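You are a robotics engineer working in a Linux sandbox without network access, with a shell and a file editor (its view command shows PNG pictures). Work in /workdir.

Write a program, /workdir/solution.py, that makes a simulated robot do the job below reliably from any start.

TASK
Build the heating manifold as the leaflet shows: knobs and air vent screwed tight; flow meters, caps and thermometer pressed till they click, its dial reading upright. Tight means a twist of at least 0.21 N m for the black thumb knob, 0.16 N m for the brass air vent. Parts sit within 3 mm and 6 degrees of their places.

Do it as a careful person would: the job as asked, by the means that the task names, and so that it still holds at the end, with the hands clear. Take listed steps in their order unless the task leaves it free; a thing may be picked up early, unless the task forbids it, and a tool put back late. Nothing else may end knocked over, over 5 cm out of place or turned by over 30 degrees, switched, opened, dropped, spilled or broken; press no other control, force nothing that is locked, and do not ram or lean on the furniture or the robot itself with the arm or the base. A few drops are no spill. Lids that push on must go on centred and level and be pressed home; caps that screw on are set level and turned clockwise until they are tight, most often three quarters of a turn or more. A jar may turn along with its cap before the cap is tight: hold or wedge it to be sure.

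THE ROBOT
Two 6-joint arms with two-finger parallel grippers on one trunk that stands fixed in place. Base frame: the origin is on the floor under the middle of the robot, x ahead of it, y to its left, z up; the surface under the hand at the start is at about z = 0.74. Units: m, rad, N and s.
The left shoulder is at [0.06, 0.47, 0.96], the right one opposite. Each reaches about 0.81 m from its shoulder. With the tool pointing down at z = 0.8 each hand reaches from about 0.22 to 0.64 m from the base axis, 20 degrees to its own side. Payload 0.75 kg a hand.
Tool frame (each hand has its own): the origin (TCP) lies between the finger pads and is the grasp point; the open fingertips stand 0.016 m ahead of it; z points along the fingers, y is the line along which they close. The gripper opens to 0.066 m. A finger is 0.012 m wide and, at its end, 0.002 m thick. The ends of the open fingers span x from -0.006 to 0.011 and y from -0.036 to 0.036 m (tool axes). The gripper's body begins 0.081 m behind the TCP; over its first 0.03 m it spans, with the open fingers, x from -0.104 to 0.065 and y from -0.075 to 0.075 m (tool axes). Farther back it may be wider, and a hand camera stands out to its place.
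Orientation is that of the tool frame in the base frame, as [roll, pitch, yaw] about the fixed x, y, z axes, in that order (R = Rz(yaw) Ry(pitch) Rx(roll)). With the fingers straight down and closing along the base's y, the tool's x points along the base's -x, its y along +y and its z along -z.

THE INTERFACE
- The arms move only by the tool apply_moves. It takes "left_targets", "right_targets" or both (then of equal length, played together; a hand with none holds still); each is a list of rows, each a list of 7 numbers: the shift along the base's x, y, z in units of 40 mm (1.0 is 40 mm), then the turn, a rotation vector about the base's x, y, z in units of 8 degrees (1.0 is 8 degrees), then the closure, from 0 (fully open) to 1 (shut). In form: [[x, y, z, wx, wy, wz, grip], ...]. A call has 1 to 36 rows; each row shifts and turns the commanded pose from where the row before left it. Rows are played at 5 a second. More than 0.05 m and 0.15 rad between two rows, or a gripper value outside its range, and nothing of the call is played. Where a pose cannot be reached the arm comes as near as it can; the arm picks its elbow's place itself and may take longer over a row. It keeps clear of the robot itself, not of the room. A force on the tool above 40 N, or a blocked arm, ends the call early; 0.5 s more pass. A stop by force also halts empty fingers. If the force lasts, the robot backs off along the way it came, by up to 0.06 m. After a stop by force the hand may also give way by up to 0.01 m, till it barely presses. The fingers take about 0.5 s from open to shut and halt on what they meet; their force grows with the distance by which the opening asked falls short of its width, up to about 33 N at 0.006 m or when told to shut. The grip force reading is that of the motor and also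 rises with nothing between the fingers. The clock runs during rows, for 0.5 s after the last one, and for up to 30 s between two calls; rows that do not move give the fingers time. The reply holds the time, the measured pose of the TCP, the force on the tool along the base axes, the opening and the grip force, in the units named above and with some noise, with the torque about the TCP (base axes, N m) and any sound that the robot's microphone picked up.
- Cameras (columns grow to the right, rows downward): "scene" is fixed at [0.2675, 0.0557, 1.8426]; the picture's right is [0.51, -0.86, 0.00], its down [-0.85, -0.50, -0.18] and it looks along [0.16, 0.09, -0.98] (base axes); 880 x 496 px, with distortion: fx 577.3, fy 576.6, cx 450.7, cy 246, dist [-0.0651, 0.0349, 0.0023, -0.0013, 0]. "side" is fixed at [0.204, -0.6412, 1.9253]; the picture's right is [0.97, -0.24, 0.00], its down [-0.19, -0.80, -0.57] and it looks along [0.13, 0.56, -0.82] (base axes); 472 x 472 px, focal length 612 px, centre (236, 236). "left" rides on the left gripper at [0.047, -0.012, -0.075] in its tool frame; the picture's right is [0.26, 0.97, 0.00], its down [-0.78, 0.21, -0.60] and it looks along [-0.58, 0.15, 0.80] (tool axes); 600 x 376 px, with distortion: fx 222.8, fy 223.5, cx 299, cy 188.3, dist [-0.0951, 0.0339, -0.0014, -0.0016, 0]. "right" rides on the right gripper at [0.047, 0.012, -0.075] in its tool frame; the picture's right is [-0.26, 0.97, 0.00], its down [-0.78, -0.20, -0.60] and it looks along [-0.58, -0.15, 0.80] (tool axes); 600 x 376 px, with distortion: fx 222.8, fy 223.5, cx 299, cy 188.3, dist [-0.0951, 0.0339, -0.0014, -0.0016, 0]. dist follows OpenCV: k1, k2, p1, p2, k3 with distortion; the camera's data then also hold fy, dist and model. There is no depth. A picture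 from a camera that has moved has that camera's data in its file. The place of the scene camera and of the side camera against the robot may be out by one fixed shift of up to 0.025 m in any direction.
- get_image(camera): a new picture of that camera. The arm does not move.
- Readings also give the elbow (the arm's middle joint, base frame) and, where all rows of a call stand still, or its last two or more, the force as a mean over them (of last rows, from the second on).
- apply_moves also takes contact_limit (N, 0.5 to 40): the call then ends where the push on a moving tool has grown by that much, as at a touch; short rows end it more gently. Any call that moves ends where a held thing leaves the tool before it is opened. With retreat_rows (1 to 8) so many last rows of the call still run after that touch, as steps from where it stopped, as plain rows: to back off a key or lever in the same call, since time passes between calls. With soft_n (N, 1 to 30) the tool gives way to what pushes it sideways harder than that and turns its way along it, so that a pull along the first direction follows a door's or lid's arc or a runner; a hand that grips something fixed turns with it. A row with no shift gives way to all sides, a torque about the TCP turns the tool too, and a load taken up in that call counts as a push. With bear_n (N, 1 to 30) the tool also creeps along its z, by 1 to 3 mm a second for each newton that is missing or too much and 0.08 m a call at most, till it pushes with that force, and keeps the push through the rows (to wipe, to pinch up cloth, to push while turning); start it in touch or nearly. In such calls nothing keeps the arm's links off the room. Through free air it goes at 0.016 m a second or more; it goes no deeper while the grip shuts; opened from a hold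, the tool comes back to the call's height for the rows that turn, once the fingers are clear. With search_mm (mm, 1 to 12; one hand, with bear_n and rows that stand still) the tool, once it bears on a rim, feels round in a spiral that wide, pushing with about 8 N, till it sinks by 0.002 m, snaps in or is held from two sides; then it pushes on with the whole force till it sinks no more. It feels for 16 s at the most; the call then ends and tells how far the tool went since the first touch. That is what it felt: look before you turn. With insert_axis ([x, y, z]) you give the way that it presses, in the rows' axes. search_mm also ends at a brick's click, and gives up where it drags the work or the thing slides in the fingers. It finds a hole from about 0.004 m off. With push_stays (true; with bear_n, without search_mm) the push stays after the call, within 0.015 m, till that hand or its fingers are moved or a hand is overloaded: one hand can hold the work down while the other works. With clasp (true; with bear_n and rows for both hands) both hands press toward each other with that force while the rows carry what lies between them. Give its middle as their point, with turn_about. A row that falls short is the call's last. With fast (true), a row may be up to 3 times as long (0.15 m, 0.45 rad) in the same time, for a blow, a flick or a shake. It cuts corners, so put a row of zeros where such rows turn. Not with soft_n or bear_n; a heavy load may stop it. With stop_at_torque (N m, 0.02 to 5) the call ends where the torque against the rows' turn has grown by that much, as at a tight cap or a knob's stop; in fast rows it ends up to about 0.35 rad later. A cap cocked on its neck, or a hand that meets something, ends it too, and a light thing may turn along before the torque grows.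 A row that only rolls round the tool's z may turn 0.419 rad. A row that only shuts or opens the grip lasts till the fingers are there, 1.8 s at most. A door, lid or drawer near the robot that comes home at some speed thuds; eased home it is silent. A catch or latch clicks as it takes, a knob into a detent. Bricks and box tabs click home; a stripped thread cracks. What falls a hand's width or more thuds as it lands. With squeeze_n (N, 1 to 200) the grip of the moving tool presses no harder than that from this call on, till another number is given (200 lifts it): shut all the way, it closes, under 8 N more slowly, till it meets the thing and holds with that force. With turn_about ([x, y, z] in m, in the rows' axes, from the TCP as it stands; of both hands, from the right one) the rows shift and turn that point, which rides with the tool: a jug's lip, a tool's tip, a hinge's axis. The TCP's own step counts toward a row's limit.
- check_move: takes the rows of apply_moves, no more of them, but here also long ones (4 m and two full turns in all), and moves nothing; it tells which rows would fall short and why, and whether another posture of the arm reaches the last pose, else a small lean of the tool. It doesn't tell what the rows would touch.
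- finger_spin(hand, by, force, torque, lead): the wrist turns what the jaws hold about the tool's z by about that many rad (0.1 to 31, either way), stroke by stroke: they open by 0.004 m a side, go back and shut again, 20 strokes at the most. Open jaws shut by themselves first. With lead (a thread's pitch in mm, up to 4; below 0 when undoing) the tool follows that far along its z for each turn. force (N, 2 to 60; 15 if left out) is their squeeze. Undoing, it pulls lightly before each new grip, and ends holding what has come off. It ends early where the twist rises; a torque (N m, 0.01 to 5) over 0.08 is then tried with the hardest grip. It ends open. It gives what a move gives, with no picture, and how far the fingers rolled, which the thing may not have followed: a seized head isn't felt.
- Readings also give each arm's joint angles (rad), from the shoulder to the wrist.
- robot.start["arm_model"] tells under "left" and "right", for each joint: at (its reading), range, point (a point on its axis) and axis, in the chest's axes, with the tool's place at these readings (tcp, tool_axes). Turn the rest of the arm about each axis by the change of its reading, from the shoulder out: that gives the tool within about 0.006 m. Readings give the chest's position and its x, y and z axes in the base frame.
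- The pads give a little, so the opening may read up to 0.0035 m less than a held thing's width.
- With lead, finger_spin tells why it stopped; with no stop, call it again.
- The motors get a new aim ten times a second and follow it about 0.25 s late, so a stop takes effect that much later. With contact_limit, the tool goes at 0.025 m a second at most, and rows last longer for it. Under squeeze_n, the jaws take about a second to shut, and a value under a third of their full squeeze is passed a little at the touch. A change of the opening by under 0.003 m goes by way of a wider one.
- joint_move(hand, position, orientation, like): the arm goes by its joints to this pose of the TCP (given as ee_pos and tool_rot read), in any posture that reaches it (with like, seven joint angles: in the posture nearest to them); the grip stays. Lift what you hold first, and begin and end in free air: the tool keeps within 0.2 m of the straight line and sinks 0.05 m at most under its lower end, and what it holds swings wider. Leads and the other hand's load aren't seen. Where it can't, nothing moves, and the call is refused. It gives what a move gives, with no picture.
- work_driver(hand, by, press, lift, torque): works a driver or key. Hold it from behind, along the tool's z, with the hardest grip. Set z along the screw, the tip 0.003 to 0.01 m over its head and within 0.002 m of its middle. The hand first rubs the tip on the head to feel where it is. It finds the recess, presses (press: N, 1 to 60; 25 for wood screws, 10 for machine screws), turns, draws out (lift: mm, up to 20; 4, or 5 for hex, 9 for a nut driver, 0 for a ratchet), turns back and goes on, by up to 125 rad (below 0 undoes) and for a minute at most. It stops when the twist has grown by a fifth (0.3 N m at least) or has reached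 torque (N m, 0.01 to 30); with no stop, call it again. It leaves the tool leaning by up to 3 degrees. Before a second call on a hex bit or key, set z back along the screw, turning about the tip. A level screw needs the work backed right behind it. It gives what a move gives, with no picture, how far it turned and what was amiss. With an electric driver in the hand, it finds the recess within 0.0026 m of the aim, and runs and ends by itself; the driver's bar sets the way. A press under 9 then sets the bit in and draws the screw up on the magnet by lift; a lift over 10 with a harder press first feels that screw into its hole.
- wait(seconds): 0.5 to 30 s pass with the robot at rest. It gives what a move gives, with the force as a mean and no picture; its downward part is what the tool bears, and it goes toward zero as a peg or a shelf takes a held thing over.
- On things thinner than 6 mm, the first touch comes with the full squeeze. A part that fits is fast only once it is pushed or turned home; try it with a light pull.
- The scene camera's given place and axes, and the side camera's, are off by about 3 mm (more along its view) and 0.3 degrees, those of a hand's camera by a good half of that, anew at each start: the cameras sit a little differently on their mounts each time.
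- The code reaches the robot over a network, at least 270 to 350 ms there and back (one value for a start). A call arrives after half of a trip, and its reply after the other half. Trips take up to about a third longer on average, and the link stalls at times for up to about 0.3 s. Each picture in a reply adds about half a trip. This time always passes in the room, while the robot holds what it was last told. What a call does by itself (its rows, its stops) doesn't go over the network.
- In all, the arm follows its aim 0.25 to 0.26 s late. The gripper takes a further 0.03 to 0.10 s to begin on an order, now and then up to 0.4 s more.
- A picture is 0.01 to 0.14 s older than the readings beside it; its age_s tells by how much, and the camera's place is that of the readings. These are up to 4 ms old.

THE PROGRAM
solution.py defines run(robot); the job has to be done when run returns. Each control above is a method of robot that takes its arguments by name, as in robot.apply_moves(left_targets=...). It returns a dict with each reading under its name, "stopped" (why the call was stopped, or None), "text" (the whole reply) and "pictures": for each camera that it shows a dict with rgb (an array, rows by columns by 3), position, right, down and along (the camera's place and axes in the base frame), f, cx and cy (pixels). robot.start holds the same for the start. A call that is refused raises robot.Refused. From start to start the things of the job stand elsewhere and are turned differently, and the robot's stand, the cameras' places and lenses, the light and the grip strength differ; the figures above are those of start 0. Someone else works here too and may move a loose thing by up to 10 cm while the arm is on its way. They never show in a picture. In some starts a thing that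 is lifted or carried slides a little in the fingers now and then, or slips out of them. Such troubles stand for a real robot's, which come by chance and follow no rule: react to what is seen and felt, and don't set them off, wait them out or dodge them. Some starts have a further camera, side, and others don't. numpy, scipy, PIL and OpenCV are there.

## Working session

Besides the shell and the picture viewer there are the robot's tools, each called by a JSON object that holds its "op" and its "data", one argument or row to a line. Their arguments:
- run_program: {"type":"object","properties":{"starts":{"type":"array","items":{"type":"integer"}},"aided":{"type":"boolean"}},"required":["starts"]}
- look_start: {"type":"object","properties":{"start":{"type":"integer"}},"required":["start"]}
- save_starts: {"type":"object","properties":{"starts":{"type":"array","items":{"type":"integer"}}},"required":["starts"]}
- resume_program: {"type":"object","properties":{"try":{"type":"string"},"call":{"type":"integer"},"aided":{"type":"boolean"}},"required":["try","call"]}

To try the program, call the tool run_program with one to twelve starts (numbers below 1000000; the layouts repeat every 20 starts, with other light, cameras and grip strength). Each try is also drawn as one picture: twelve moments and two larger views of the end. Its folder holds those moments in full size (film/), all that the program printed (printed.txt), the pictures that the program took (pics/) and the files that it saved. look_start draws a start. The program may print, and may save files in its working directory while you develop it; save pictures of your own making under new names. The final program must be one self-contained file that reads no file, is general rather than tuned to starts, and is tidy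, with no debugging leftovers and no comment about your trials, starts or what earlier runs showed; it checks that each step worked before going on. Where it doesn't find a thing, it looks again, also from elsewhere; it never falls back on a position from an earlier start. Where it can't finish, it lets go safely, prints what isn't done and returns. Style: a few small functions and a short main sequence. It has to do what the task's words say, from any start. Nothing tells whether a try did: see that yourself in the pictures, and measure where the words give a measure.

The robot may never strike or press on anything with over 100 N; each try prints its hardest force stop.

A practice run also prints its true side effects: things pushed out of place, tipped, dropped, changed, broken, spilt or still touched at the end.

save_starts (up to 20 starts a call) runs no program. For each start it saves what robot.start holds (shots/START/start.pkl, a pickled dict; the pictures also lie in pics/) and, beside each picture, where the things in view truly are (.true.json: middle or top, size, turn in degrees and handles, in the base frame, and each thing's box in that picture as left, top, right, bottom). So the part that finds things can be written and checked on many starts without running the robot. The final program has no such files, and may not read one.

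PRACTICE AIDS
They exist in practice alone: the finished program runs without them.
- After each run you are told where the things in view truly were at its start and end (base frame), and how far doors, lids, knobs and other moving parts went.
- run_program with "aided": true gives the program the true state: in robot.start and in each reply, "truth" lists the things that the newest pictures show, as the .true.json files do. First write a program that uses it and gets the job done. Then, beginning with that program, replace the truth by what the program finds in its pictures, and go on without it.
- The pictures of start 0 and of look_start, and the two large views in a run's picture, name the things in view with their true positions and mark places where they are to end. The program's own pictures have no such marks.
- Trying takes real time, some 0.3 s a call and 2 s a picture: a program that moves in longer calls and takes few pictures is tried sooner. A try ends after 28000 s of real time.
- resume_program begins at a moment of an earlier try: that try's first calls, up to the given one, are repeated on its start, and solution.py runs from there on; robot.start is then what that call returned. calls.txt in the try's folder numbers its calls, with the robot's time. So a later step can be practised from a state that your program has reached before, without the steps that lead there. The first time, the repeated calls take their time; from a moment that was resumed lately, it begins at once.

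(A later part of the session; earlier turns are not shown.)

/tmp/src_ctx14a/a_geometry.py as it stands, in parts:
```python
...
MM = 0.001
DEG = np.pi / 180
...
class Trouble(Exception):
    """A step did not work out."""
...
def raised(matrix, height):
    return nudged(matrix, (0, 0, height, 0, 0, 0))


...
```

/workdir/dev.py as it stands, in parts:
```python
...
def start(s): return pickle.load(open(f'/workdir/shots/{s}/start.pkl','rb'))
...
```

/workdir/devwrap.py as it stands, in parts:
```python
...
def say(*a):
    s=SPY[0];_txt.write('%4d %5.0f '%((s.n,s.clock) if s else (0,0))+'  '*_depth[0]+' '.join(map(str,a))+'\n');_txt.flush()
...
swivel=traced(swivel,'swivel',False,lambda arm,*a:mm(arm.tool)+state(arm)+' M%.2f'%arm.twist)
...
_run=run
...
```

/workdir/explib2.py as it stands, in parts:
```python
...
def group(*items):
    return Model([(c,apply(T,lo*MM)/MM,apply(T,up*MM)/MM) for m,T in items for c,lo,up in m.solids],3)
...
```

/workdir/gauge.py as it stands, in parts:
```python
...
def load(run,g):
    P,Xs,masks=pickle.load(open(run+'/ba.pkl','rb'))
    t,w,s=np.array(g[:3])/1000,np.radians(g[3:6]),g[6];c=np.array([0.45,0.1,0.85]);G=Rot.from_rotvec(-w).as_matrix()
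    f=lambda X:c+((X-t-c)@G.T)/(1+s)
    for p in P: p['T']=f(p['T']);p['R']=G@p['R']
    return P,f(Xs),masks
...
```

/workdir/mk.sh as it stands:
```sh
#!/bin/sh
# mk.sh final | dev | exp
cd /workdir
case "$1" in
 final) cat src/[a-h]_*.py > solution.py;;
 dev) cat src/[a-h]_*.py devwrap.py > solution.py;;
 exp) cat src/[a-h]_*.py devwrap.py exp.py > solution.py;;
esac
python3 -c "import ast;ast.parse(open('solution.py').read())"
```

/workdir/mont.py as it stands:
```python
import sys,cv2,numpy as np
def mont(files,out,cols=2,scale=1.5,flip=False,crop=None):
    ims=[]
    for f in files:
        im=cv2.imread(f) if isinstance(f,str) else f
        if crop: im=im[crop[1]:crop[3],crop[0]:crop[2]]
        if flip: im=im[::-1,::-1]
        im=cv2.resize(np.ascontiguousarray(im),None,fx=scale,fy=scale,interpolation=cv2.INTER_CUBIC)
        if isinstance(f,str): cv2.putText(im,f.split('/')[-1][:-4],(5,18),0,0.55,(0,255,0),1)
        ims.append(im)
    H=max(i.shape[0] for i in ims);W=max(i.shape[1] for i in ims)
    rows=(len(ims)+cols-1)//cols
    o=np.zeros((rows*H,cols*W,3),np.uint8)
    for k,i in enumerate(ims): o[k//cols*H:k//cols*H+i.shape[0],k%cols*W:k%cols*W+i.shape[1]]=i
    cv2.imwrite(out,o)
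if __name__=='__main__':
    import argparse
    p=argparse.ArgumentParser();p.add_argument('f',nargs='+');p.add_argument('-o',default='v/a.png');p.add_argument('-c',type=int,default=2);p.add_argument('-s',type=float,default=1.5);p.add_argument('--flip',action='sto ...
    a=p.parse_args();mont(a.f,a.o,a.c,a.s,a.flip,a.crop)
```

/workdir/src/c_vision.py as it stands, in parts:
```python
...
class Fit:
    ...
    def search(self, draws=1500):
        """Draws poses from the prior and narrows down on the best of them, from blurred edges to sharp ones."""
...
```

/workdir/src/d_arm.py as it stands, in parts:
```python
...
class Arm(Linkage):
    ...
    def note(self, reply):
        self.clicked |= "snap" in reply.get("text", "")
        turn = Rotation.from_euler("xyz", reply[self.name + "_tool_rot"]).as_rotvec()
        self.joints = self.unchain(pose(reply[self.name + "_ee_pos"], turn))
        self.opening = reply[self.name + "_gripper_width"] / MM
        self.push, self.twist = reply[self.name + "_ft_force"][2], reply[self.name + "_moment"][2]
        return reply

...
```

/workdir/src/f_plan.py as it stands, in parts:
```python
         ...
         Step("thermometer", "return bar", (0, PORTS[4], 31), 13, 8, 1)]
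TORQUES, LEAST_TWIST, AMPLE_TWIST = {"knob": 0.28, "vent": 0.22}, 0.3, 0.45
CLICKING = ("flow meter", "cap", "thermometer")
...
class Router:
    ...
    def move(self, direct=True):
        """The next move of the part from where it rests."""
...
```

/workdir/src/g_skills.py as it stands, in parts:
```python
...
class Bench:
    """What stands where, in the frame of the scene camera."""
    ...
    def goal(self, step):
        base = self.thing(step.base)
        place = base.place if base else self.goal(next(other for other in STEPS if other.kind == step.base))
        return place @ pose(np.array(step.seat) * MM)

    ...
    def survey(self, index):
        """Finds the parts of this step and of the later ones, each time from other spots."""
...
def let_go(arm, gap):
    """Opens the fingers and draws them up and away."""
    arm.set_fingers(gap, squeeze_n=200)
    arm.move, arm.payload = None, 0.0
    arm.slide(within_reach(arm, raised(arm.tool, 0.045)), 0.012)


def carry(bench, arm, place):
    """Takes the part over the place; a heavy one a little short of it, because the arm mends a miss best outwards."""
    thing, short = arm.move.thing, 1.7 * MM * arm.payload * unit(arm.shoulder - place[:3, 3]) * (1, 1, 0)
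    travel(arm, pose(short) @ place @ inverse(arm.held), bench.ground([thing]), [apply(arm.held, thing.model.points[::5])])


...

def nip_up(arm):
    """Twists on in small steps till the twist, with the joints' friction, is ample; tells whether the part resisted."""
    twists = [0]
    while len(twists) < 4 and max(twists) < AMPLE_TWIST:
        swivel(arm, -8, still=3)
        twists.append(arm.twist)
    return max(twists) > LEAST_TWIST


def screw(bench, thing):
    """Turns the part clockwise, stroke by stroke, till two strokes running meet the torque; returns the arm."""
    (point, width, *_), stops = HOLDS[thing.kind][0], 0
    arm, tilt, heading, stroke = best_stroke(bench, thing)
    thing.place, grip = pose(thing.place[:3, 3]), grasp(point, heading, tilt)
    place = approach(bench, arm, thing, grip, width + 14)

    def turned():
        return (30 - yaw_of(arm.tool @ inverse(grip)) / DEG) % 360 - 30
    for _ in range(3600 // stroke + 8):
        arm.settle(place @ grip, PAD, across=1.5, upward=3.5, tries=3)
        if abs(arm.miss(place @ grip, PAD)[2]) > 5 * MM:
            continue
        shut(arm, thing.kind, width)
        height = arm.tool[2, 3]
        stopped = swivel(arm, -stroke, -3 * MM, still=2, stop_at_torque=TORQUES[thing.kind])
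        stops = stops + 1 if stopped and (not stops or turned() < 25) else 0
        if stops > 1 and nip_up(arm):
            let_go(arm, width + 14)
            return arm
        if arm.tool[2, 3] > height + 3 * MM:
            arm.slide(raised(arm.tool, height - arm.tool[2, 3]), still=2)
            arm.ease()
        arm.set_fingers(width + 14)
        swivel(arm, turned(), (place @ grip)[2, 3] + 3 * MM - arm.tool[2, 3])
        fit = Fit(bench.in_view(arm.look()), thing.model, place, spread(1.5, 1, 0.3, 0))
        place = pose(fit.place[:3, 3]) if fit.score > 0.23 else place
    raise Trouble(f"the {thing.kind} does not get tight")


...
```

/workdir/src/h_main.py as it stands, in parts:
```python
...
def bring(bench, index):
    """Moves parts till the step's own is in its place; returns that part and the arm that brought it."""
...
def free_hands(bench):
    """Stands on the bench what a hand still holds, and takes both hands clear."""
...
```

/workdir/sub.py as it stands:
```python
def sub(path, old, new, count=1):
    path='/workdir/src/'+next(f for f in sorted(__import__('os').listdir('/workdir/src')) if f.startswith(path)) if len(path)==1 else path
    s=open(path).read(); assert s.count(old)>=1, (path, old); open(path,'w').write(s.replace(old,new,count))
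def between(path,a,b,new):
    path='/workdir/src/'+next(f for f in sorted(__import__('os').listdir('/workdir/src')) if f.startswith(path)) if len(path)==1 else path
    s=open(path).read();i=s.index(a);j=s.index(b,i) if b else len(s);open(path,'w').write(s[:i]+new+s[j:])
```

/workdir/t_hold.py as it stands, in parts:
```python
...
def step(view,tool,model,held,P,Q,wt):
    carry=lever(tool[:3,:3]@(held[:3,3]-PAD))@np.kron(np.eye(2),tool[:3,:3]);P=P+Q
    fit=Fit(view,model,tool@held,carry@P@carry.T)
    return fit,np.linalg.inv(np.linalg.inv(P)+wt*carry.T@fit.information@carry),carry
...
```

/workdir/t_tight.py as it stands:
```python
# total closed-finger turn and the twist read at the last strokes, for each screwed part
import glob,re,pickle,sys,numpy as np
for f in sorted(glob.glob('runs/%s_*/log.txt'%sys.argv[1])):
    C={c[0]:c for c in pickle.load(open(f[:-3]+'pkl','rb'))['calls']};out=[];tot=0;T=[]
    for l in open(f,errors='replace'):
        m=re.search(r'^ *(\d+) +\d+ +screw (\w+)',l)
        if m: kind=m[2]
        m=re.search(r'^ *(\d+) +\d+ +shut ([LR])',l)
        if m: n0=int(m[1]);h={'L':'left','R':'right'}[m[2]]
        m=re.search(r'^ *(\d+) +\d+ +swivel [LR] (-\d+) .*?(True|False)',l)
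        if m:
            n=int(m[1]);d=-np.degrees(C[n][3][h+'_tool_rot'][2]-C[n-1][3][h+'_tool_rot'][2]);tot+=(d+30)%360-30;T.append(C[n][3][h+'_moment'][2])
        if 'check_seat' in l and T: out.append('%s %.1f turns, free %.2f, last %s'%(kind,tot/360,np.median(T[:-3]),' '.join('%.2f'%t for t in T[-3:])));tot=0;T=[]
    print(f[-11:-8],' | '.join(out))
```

View /workdir/v/a.png

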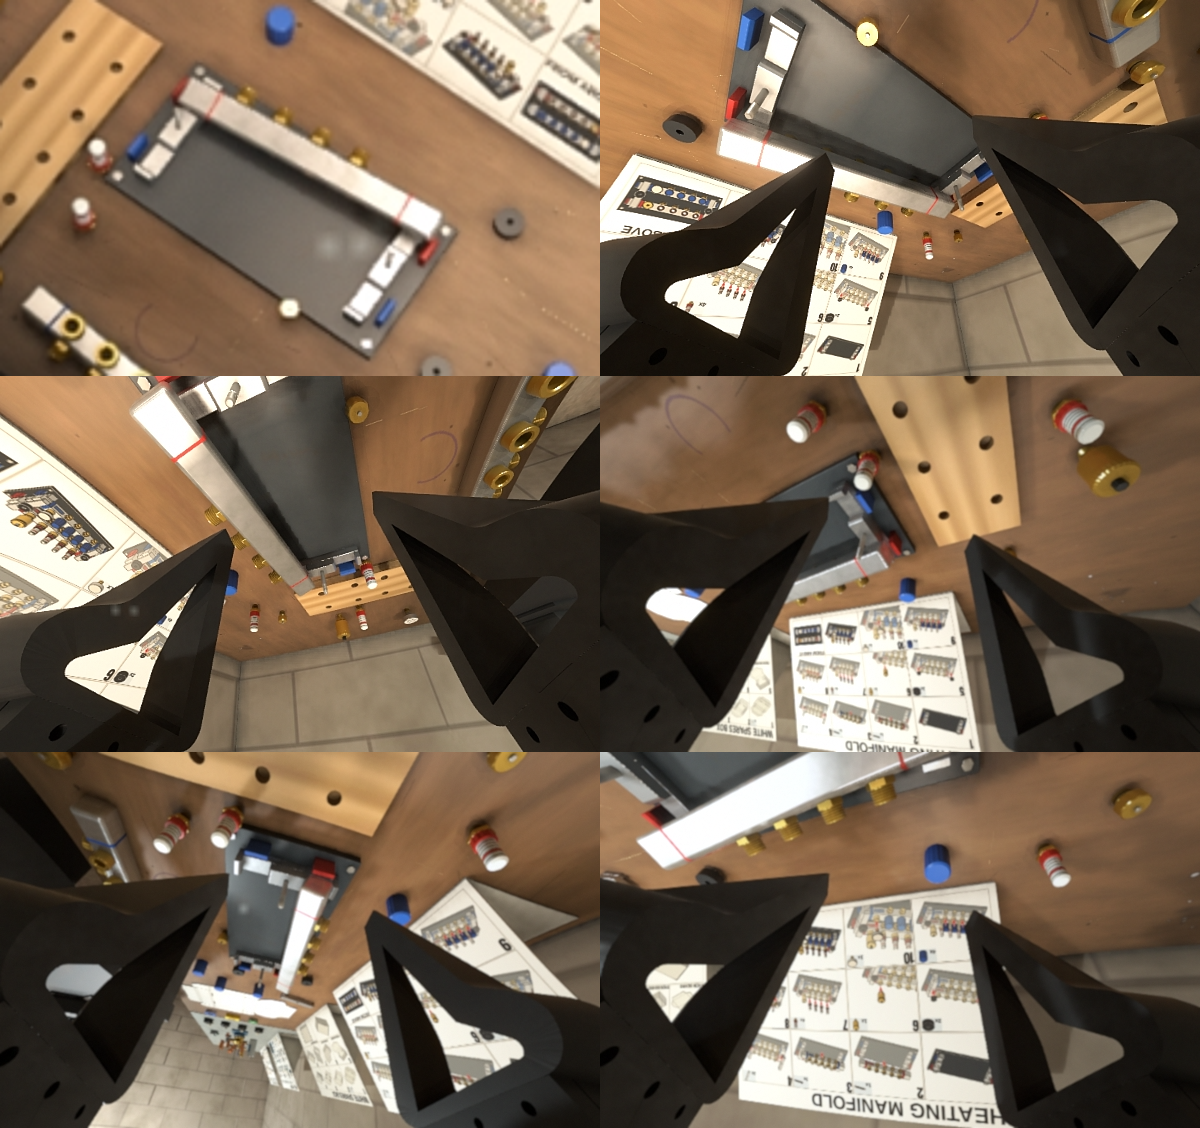

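```bash
cd /workdir; for d in runs/02[4-9]_* runs/03[0-6]_*; do [ -f $d/log.txt ] || continue; python3 - $d <<'E'
import sys,re
d=sys.argv[1];L=open(d+'/log.txt').read().split('\n');last=''
for l in L:
    m=re.search(r'pick Move\([\d.]+ ([a-z ]+)\(',l)
    if m: last=m.group(1);ln=l.split()[0]
    if 'TROUBLE' in l and ('left the tool' in l or 'slipped' in l or 'sit well' in l): print(d[5:],l.split()[0],l.split()[1],last,'picked at',ln,re.sub(r'.*TROUBLE in','',l)[:50])
E
done; ls -d runs/02[4-9]_* runs/03[0-6]_* | wc -l; cat rs.py; cat lg.py | head -40
```

```text
026_start160 844 1886 flow meter picked at 834  travel : stopped in row 10 (left hand): the held 
026_start160 990 2185 insert picked at 979  pick : the insert slipped
026_start167 171 418 bridge picked at 160  travel : stopped in row 1 (left hand): the held t
026_start178 854 1657 supply bar picked at 844  pick : stopped in row 7 (right hand): the held th
029_start206 48 156 supply bar picked at 37  travel : stopped in row 16 (left hand): the held 
029_start216 451 1138 vent picked at 435  pick : stopped in row 7 (left hand): the held thi
030_start219 153 335 bridge picked at 143  travel : stopped in row 8 (left hand): the held t
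031_start1107 144 321 bridge picked at 135  pick : stopped in row 7 (right hand): the held th
032_start245 542 1339 vent picked at 531  pick : stopped in row 7 (left hand): the held thi
032_start245 952 2199 insert picked at 944  pick : stopped in row 7 (left hand): the held thi
036_start1262 80 231 supply bar picked at 68  travel : stopped in row 16 (left hand): the held 
036_start1266 46 152 supply bar picked at 37  pick : stopped in row 7 (left hand): the held thi
036_start1275 1002 2214 insert picked at 994  pick : the insert slipped
85
# rebuild a Bench, or the arguments of find, from a logged survey
import sys;A=sys.argv[1:];sys.argv=sys.argv[:1]
exec(open('/workdir/lg.py').read().split("if __name__")[0])
cv2.setNumThreads(1);np.set_printoptions(precision=2,suppress=True,linewidth=200)
class Fk: pass
def survey_at(L,n): return [s for s in L.surveys if s['n']<=n][-1]
def known_of(s):
    K=[]
    for k,p,base in s['known']:
        t=Thing(k,p);t.base=next((o for o in K if o.kind==base),None);K.append(t)
    return K
def bench_at(L,n):
    s=survey_at(L,n);r=Fk();r.start=dict(L.start,pictures={h:L.pic((0,h)) for h in ('left','right')});b=Bench(r)
    for a,e in zip(b.arms,s['errors']): a.errors=e
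    b.fixed=known_of(s)+[Thing(k,p) for k,p,_ in s['found'] if k=='rack'];b.plate=b.fixed[0];b.loose=[Thing(k,p) for k,p,_ in s['found'] if k!='rack'];b.foreign=s['foreign'];b.scenery=s['scenery'];return b
def views_of(L,s):
    C={c[0]:c[3] for c in L.calls};V=[]
    for no,cam,occ in s['views']:
        w=[r[no[1]+'_gripper_width'] for n,r in C.items() if n<=no[0] and no[1]+'_gripper_width' in r][-1:] or [.066]
        V.append(View(L.pic(no),cam,[(MODELS[k] if k!='f' else finger_model(round(w[0]*1000),True),p) for k,p in occ]))
    return V
def refind(L,n,hints=True):
    s=survey_at(L,n);return find(views_of(L,s),s['wanted'],known_of(s),s['foreign'],[Thing(k,p) for k,p in s['hints']] if hints else ())
def name(t): return '%s(%.0f %.0f %.0f l%.0f)%.2f'%(t.kind[:6],*t.middle*1000,np.degrees(np.arccos(np.clip(t.place[2,2],-1,1))),t.score)
# python3 lg.py RUN fit-numbers...  -> v/a.png
import os;os.environ['OPENBLAS_NUM_THREADS']='1'
exec(open('/workdir/replay.py').read())
from mont import mont
import sys
class Log:
    def __init__(s,folder):
        s.folder=glob.glob('/workdir/runs/'+folder.replace('_','*start'))[0] if not folder.startswith('runs') else folder;s.__dict__.update(pickle.load(open(s.folder+'/log.pkl','rb')))
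        s.files=dict(zip([c[0] for c in s.calls if c[1]=='get_image'],pic_files(s.folder)))
    def pic(s,no): return read_pic(s.files[no[0]] if no[0] else f'{s.folder}/pics/000_{no[1]}.png')
    def model(s,k): return MODELS[k] if isinstance(k,str) else Model(s.assemblies[k],3)
    def view(s,e):
        occ=[]
        for k,p in e['occ']:
            if isinstance(k,str): occ.append((MODELS[k],p))
            else: occ.append((finger_model(k[1],True),p))
        return View(s.pic(e['no']),e['camera'],occ)
    def render(s,i,crop=True,guess=False):
        e=s.events[i];v=s.view(e);m=s.model(e['kind']);o=Outline(v,m,e['place'],900);px=np.clip(v.project(apply(e['place'],m.corners)),0,v.size)
        c=(px.min(0)+px.max(0))/2;h=max(50,.6*np.ptp(px[:,0]),.96*np.ptp(px[:,1]))
        if not crop or h>220: c,h=v.size/2,v.size[0]/2
        W,H=600,376;sc=W/2/h;M=np.array([[sc,0,W/2-sc*c[0]],[0,sc,H/2-sc*c[1]]]);im=cv2.warpAffine((255*(v.picture['rgb']/255.)**.75).astype(np.uint8),M,(W,H),flags=cv2.INTER_CUBIC)
        for oo,col in [(o,(0,255,0))]+[(Outline(v,m,e['guess'],500),(255,0,255))]*guess:
            for p in (oo.pixels*sc+M[:,2]).round().astype(int):
                if 0<=min(p) and p[0]<W and p[1]<H: im[p[1],p[0]:p[0]+2]=col
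        cv2.putText(im,'#%d n%d %s %.2f'%(i,e['n'],e['kind'],e['score']),(3,14),0,.5,(0,255,255),1);return im[...,::-1].copy()
    def truth(s,n,name):
        for c in s.calls:
            if c[0]==n: return [(t['centre'],t.get('yaw'),t.get('tilt')) for t in c[3].get('truth',[]) if name in t['name']]
if __name__=='__main__':
    ims=[]
    for a in sys.argv[1:]:
        if '_' in a: L=Log(a)
        elif a[0]=='n': ims.append(cv2.resize((255*(L.pic((int(a[1:]),))['rgb']/255.)**.75).astype(np.uint8)[...,::-1],(600,376)))
        else: ims.append(L.render(int(a.strip('fg')),'f' not in a,'g' in a))
    mont(ims,'/workdir/v/a.png',2 if len(ims)<5 else 3,1 if len(ims)<5 else .7)
```

```bash
cd /workdir; for s in 1261 1266 1267 1268 1269 1272 1274 1275 1277; do echo "== $s"; grep -h "dial_error\|turn_dial" runs/036_start$s/log.txt | awk '{printf "%s ", ($3=="turn_dial"?"T":$NF)}'; echo; python3 - $s <<'E'
import sys,re
L=open('runs/036_start%s/log.txt'%sys.argv[1]).read().split('\n')
for i,l in enumerate(L):
    if 'nip_up' in l:
        ms=[]
        for k in L[i+1:i+12]:
            m=re.search(r'swivel.* M([-\d.]+)',k)
            if m: ms.append(m.group(1))
            if re.match(r'\s*\d+\s+\d+\s+-> ',k): ms.append(k.split()[-1]);break
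        print('   nip',*ms,end=' |')
print()
E
done
```

```text
== 1261
8.374 T 7.519 0.6714 
   nip 0.44 0.48 True |   nip 0.57 True |   nip 0.33 0.64 True |
== 1266
25.68 T 25.03 0.7731 
   nip 0.37 0.52 True |   nip 0.39 0.39 0.28 True |   nip 0.67 True |
== 1267
-5.379 T -7.063 1.17 
   nip 0.42 0.52 True |   nip 0.48 True |   nip 0.39 0.48 True |
== 1268
-40.11 T -39.42 -1.142 
   nip 0.34 0.18 0.14 True |   nip 0.32 0.27 0.08 True |   nip 0.22 0.44 0.45 True |
== 1269
5.28 T 4.631 1.763 
   nip 0.29 0.25 0.34 True |   nip 0.35 0.38 0.19 True |   nip 0.47 True |
== 1272
1.192 
   nip 0.39 0.49 True |   nip 0.36 0.29 0.18 True |   nip 0.58 True |
== 1274
6.053 T 5.659 -0.1077 
   nip 0.40 0.51 True |   nip 0.35 0.38 0.32 True |   nip 0.39 0.43 0.56 True |
== 1275
0.1683 
   nip 0.36 0.35 0.29 True |   nip 0.30 0.19 0.11 False |   nip 0.35 0.16 0.14 True |   nip 0.33 0.18 0.04 True |
== 1277
1.267 
   nip 0.48 True |   nip 0.31 0.37 0.36 True |   nip 0.57 True |
```

```bash
cd /workdir; python3 t_tight.py 036 2>&1 | cut -c1-200; python3 - <<'E'
import pickle,numpy as np
from scipy.spatial.transform import Rotation as R
def show(run,arm,lo,hi):
    C=pickle.load(open(f'runs/{run}/log.pkl','rb'))['calls']
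    print(run,arm)
    for n,name,kw,r in C:
        if lo<=n<=hi and name=='apply_moves':
            p=np.array(r[arm+'_ee_pos']);M=R.from_euler('xyz',r[arm+'_tool_rot']).as_matrix();pad=p+M@np.array([3.5,0,8])/1000
            t=[t for t in r.get('truth',[]) if 'knob' in t['name'] and np.hypot(t['centre'][0]-p[0],t['centre'][1]-p[1])<.03]
            y=np.degrees(np.arctan2(M[1,1],M[0,1]));k=t[0]['yaw'] if t else np.nan
            print(n,'rel %.0f'%((y-k)%180),'k%.0f'%k,'w%.1f g%.0f'%(r[arm+'_gripper_width']*1000,r[arm+'_grip_force']),'M%.2f'%r[arm+'_moment'][2],np.round(r[arm+'_ft_force']).astype(int),np.round(pad*1000,1))
show('035_start1047','right',612,664)
E
```

```text
261 knob 6.2 turns, free 0.09, last -0.25 0.44 0.48 | knob 7.4 turns, free 0.09, last -0.05 -0.32 0.57 | vent 4.0 turns, free 0.18, last -0.39 0.33 0.64
262 
266 knob 6.2 turns, free 0.06, last -0.35 0.37 0.52 | knob 6.1 turns, free 0.09, last 0.39 0.39 0.28 | vent 4.1 turns, free 0.19, last -0.25 -0.38 0.67
267 knob 6.1 turns, free 0.06, last -0.32 0.42 0.52 | knob 6.1 turns, free 0.09, last -0.34 -0.32 0.48 | vent 4.1 turns, free 0.15, last -0.25 0.39 0.48
268 knob 6.1 turns, free 0.08, last 0.34 0.18 0.14 | knob 6.5 turns, free 0.10, last 0.32 0.27 0.08 | vent 6.6 turns, free 0.20, last 0.22 0.44 0.45
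269 knob 6.2 turns, free 0.08, last 0.29 0.25 0.34 | knob 6.5 turns, free 0.13, last 0.35 0.38 0.19 | vent 4.0 turns, free 0.17, last -0.30 -0.27 0.47
272 knob 6.2 turns, free 0.07, last -0.23 0.39 0.49 | knob 6.2 turns, free 0.10, last 0.36 0.29 0.18 | vent 4.5 turns, free 0.20, last -0.38 -0.28 0.58
274 knob 6.1 turns, free 0.05, last -0.24 0.40 0.51 | knob 6.1 turns, free 0.15, last 0.35 0.38 0.32 | vent 4.0 turns, free 0.17, last 0.39 0.43 0.56
275 knob 6.2 turns, free 0.08, last 0.36 0.35 0.29 | knob 7.5 turns, free 0.21, last 0.35 0.16 0.14 | vent 5.1 turns, free 0.19, last 0.33 0.18 0.04
277 knob 6.1 turns, free 0.07, last -0.09 -0.16 0.48 | knob 6.2 turns, free 0.11, last 0.31 0.37 0.36 | vent 4.2 turns, free 0.18, last -0.37 -0.28 0.57
035_start1047 right
612 rel 5 k-45 w28.3 g33 M0.11 [10 10 -6] [474.6 -73.3 816.2]
613 rel 3 k-45 w43.2 g0 M0.03 [ 8  8 -4] [476.2 -72.5 821.5]
614 rel 62 k-45 w43.2 g0 M-0.07 [-13  -8   2] [474.2 -74.9 814.9]
616 rel 63 k-45 w43.2 g0 M0.13 [-2 -2  2] [477.4 -72.5 816.3]
617 rel 64 k-45 w43.2 g0 M-0.06 [-12  -8   0] [474.5 -71.8 816.1]
618 rel 64 k-45 w28.6 g33 M0.01 [-4 -2  1] [476.2 -71.2 816.4]
619 rel 62 k-45 w28.1 g32 M0.09 [ 16  11 -10] [476.1 -70.9 816.5]
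620 rel 61 k-47 w28.1 g33 M0.25 [14 11 -8] [476.2 -71.  816.5]
621 rel 61 k-50 w28.1 g33 M0.11 [14 10 -9] [476.3 -71.  816.5]
622 rel 60 k-52 w28.0 g33 M0.29 [ 10   8 -10] [476.1 -71.2 816.7]
623 rel 59 k-54 w28.0 g33 M0.43 [16 13 -9] [476.3 -71.2 816.7]
624 rel 59 k-56 w28.0 g32 M0.27 [14 10 -9] [476.3 -71.3 816.7]
625 rel 59 k-59 w28.0 g33 M0.28 [ 14  10 -10] [476.3 -71.4 816.8]
626 rel 57 k-59 w43.2 g0 M0.13 [11  9 -4] [477.7 -70.7 822.5]
627 rel 75 k-59 w43.2 g0 M-0.10 [-11  -6   2] [475.3 -73.  814.6]
629 rel 77 k-59 w43.2 g0 M-0.13 [ 3  1 -5] [480.3 -70.8 854.6]
630 rel 77 k-59 w43.2 g0 M0.12 [2 1 3] [475.1 -73.8 831.8]
631 rel 78 k-59 w43.2 g0 M0.12 [-2 -1  3] [474.  -73.8 821.4]
632 rel 78 k-59 w29.1 g32 M0.20 [10  6  6] [476.8 -73.  821. ]
633 rel 77 k-60 w28.8 g33 M0.31 [16 10 -8] [476.6 -72.9 821.1]
634 rel 75 k-60 w28.9 g33 M0.35 [17 10 -8] [476.4 -72.7 821.1]
635 rel 73 k-61 w28.9 g33 M0.31 [16 10 -7] [476.2 -72.3 821.4]
636 rel 69 k-61 w28.8 g33 M0.33 [16 12 -7] [476.2 -72.5 821.5]
637 rel 66 k-61 w28.4 g33 M0.30 [15 11 -9] [476.1 -72.3 821.6]
638 rel 64 k-62 w28.6 g33 M0.16 [15 11 -8] [476.2 -73.3 821.5]
639 rel 61 k-62 w28.0 g33 M0.23 [15 11 -8] [476.2 -72.9 821.5]
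640 rel 60 k-62 w43.1 g0 M-0.02 [11  8 -5] [476.7 -72.1 826.2]
641 rel 79 k-62 w43.1 g0 M-0.04 [-11  -8   1] [471.5 -73.7 815.2]
643 rel 80 k-62 w43.1 g0 M-0.17 [-12  -8   2] [475.  -71.8 814.5]
644 rel 81 k-62 w43.1 g0 M-0.08 [ 0  1 -5] [478.8 -71.7 855.6]
645 rel 80 k-62 w43.1 g0 M0.12 [2 2 4] [478.4 -73.7 831.6]
646 rel 80 k-62 w43.1 g0 M0.09 [-1 -1  2] [473.3 -74.  820.8]
647 rel 80 k-62 w43.1 g0 M0.08 [2 2 2] [474.7 -73.5 817.2]
648 rel 80 k-62 w28.5 g33 M0.18 [9 6 2] [476.6 -73.  816.7]
649 rel 82 k-62 w28.5 g33 M-0.25 [-4 -1 -1] [476.5 -73.3 816.8]
650 rel 84 k-61 w28.3 g34 M-0.23 [-6 -4  0] [477.1 -73.8 816.7]
651 rel 86 k-61 w28.4 g33 M-0.27 [-6 -4  0] [477.4 -74.1 816.8]
652 rel 86 k-58 w28.4 g33 M-0.32 [-7 -3  0] [477.4 -74.1 816.8]
653 rel 86 k-55 w28.4 g33 M-0.29 [-7 -4  0] [477.5 -73.7 816.7]
654 rel 87 k-53 w28.3 g33 M-0.27 [-6 -3  0] [477.5 -73.6 816.7]
655 rel 87 k-53 w28.3 g32 M0.24 [ 17  12 -10] [477.5 -73.5 816.7]
656 rel 86 k-55 w28.3 g33 M0.30 [20 13 -7] [477.5 -73.6 816.8]
657 rel 86 k-58 w28.3 g33 M0.33 [19 13 -7] [477.4 -73.7 816.8]
658 rel 86 k-60 w28.3 g34 M0.35 [17 12 -6] [477.4 -73.8 816.8]
659 rel 86 k-63 w28.4 g33 M0.49 [18 12 -7] [477.1 -74.2 816.7]
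660 rel 85 k-65 w28.4 g33 M0.32 [ 10   8 -10] [476.9 -74.3 816.8]
661 rel 85 k-68 w28.4 g33 M0.30 [16 10 -7] [476.9 -74.4 816.8]
662 rel 85 k-70 w28.4 g33 M0.44 [16 10 -7] [476.8 -74.5 816.9]
663 rel 85 k-73 w28.4 g33 M0.40 [14  8 -7] [476.8 -74.5 816.9]
664 rel 84 k-75 w28.4 g33 M0.54 [15  9 -8] [476.8 -74.4 817.2]
```

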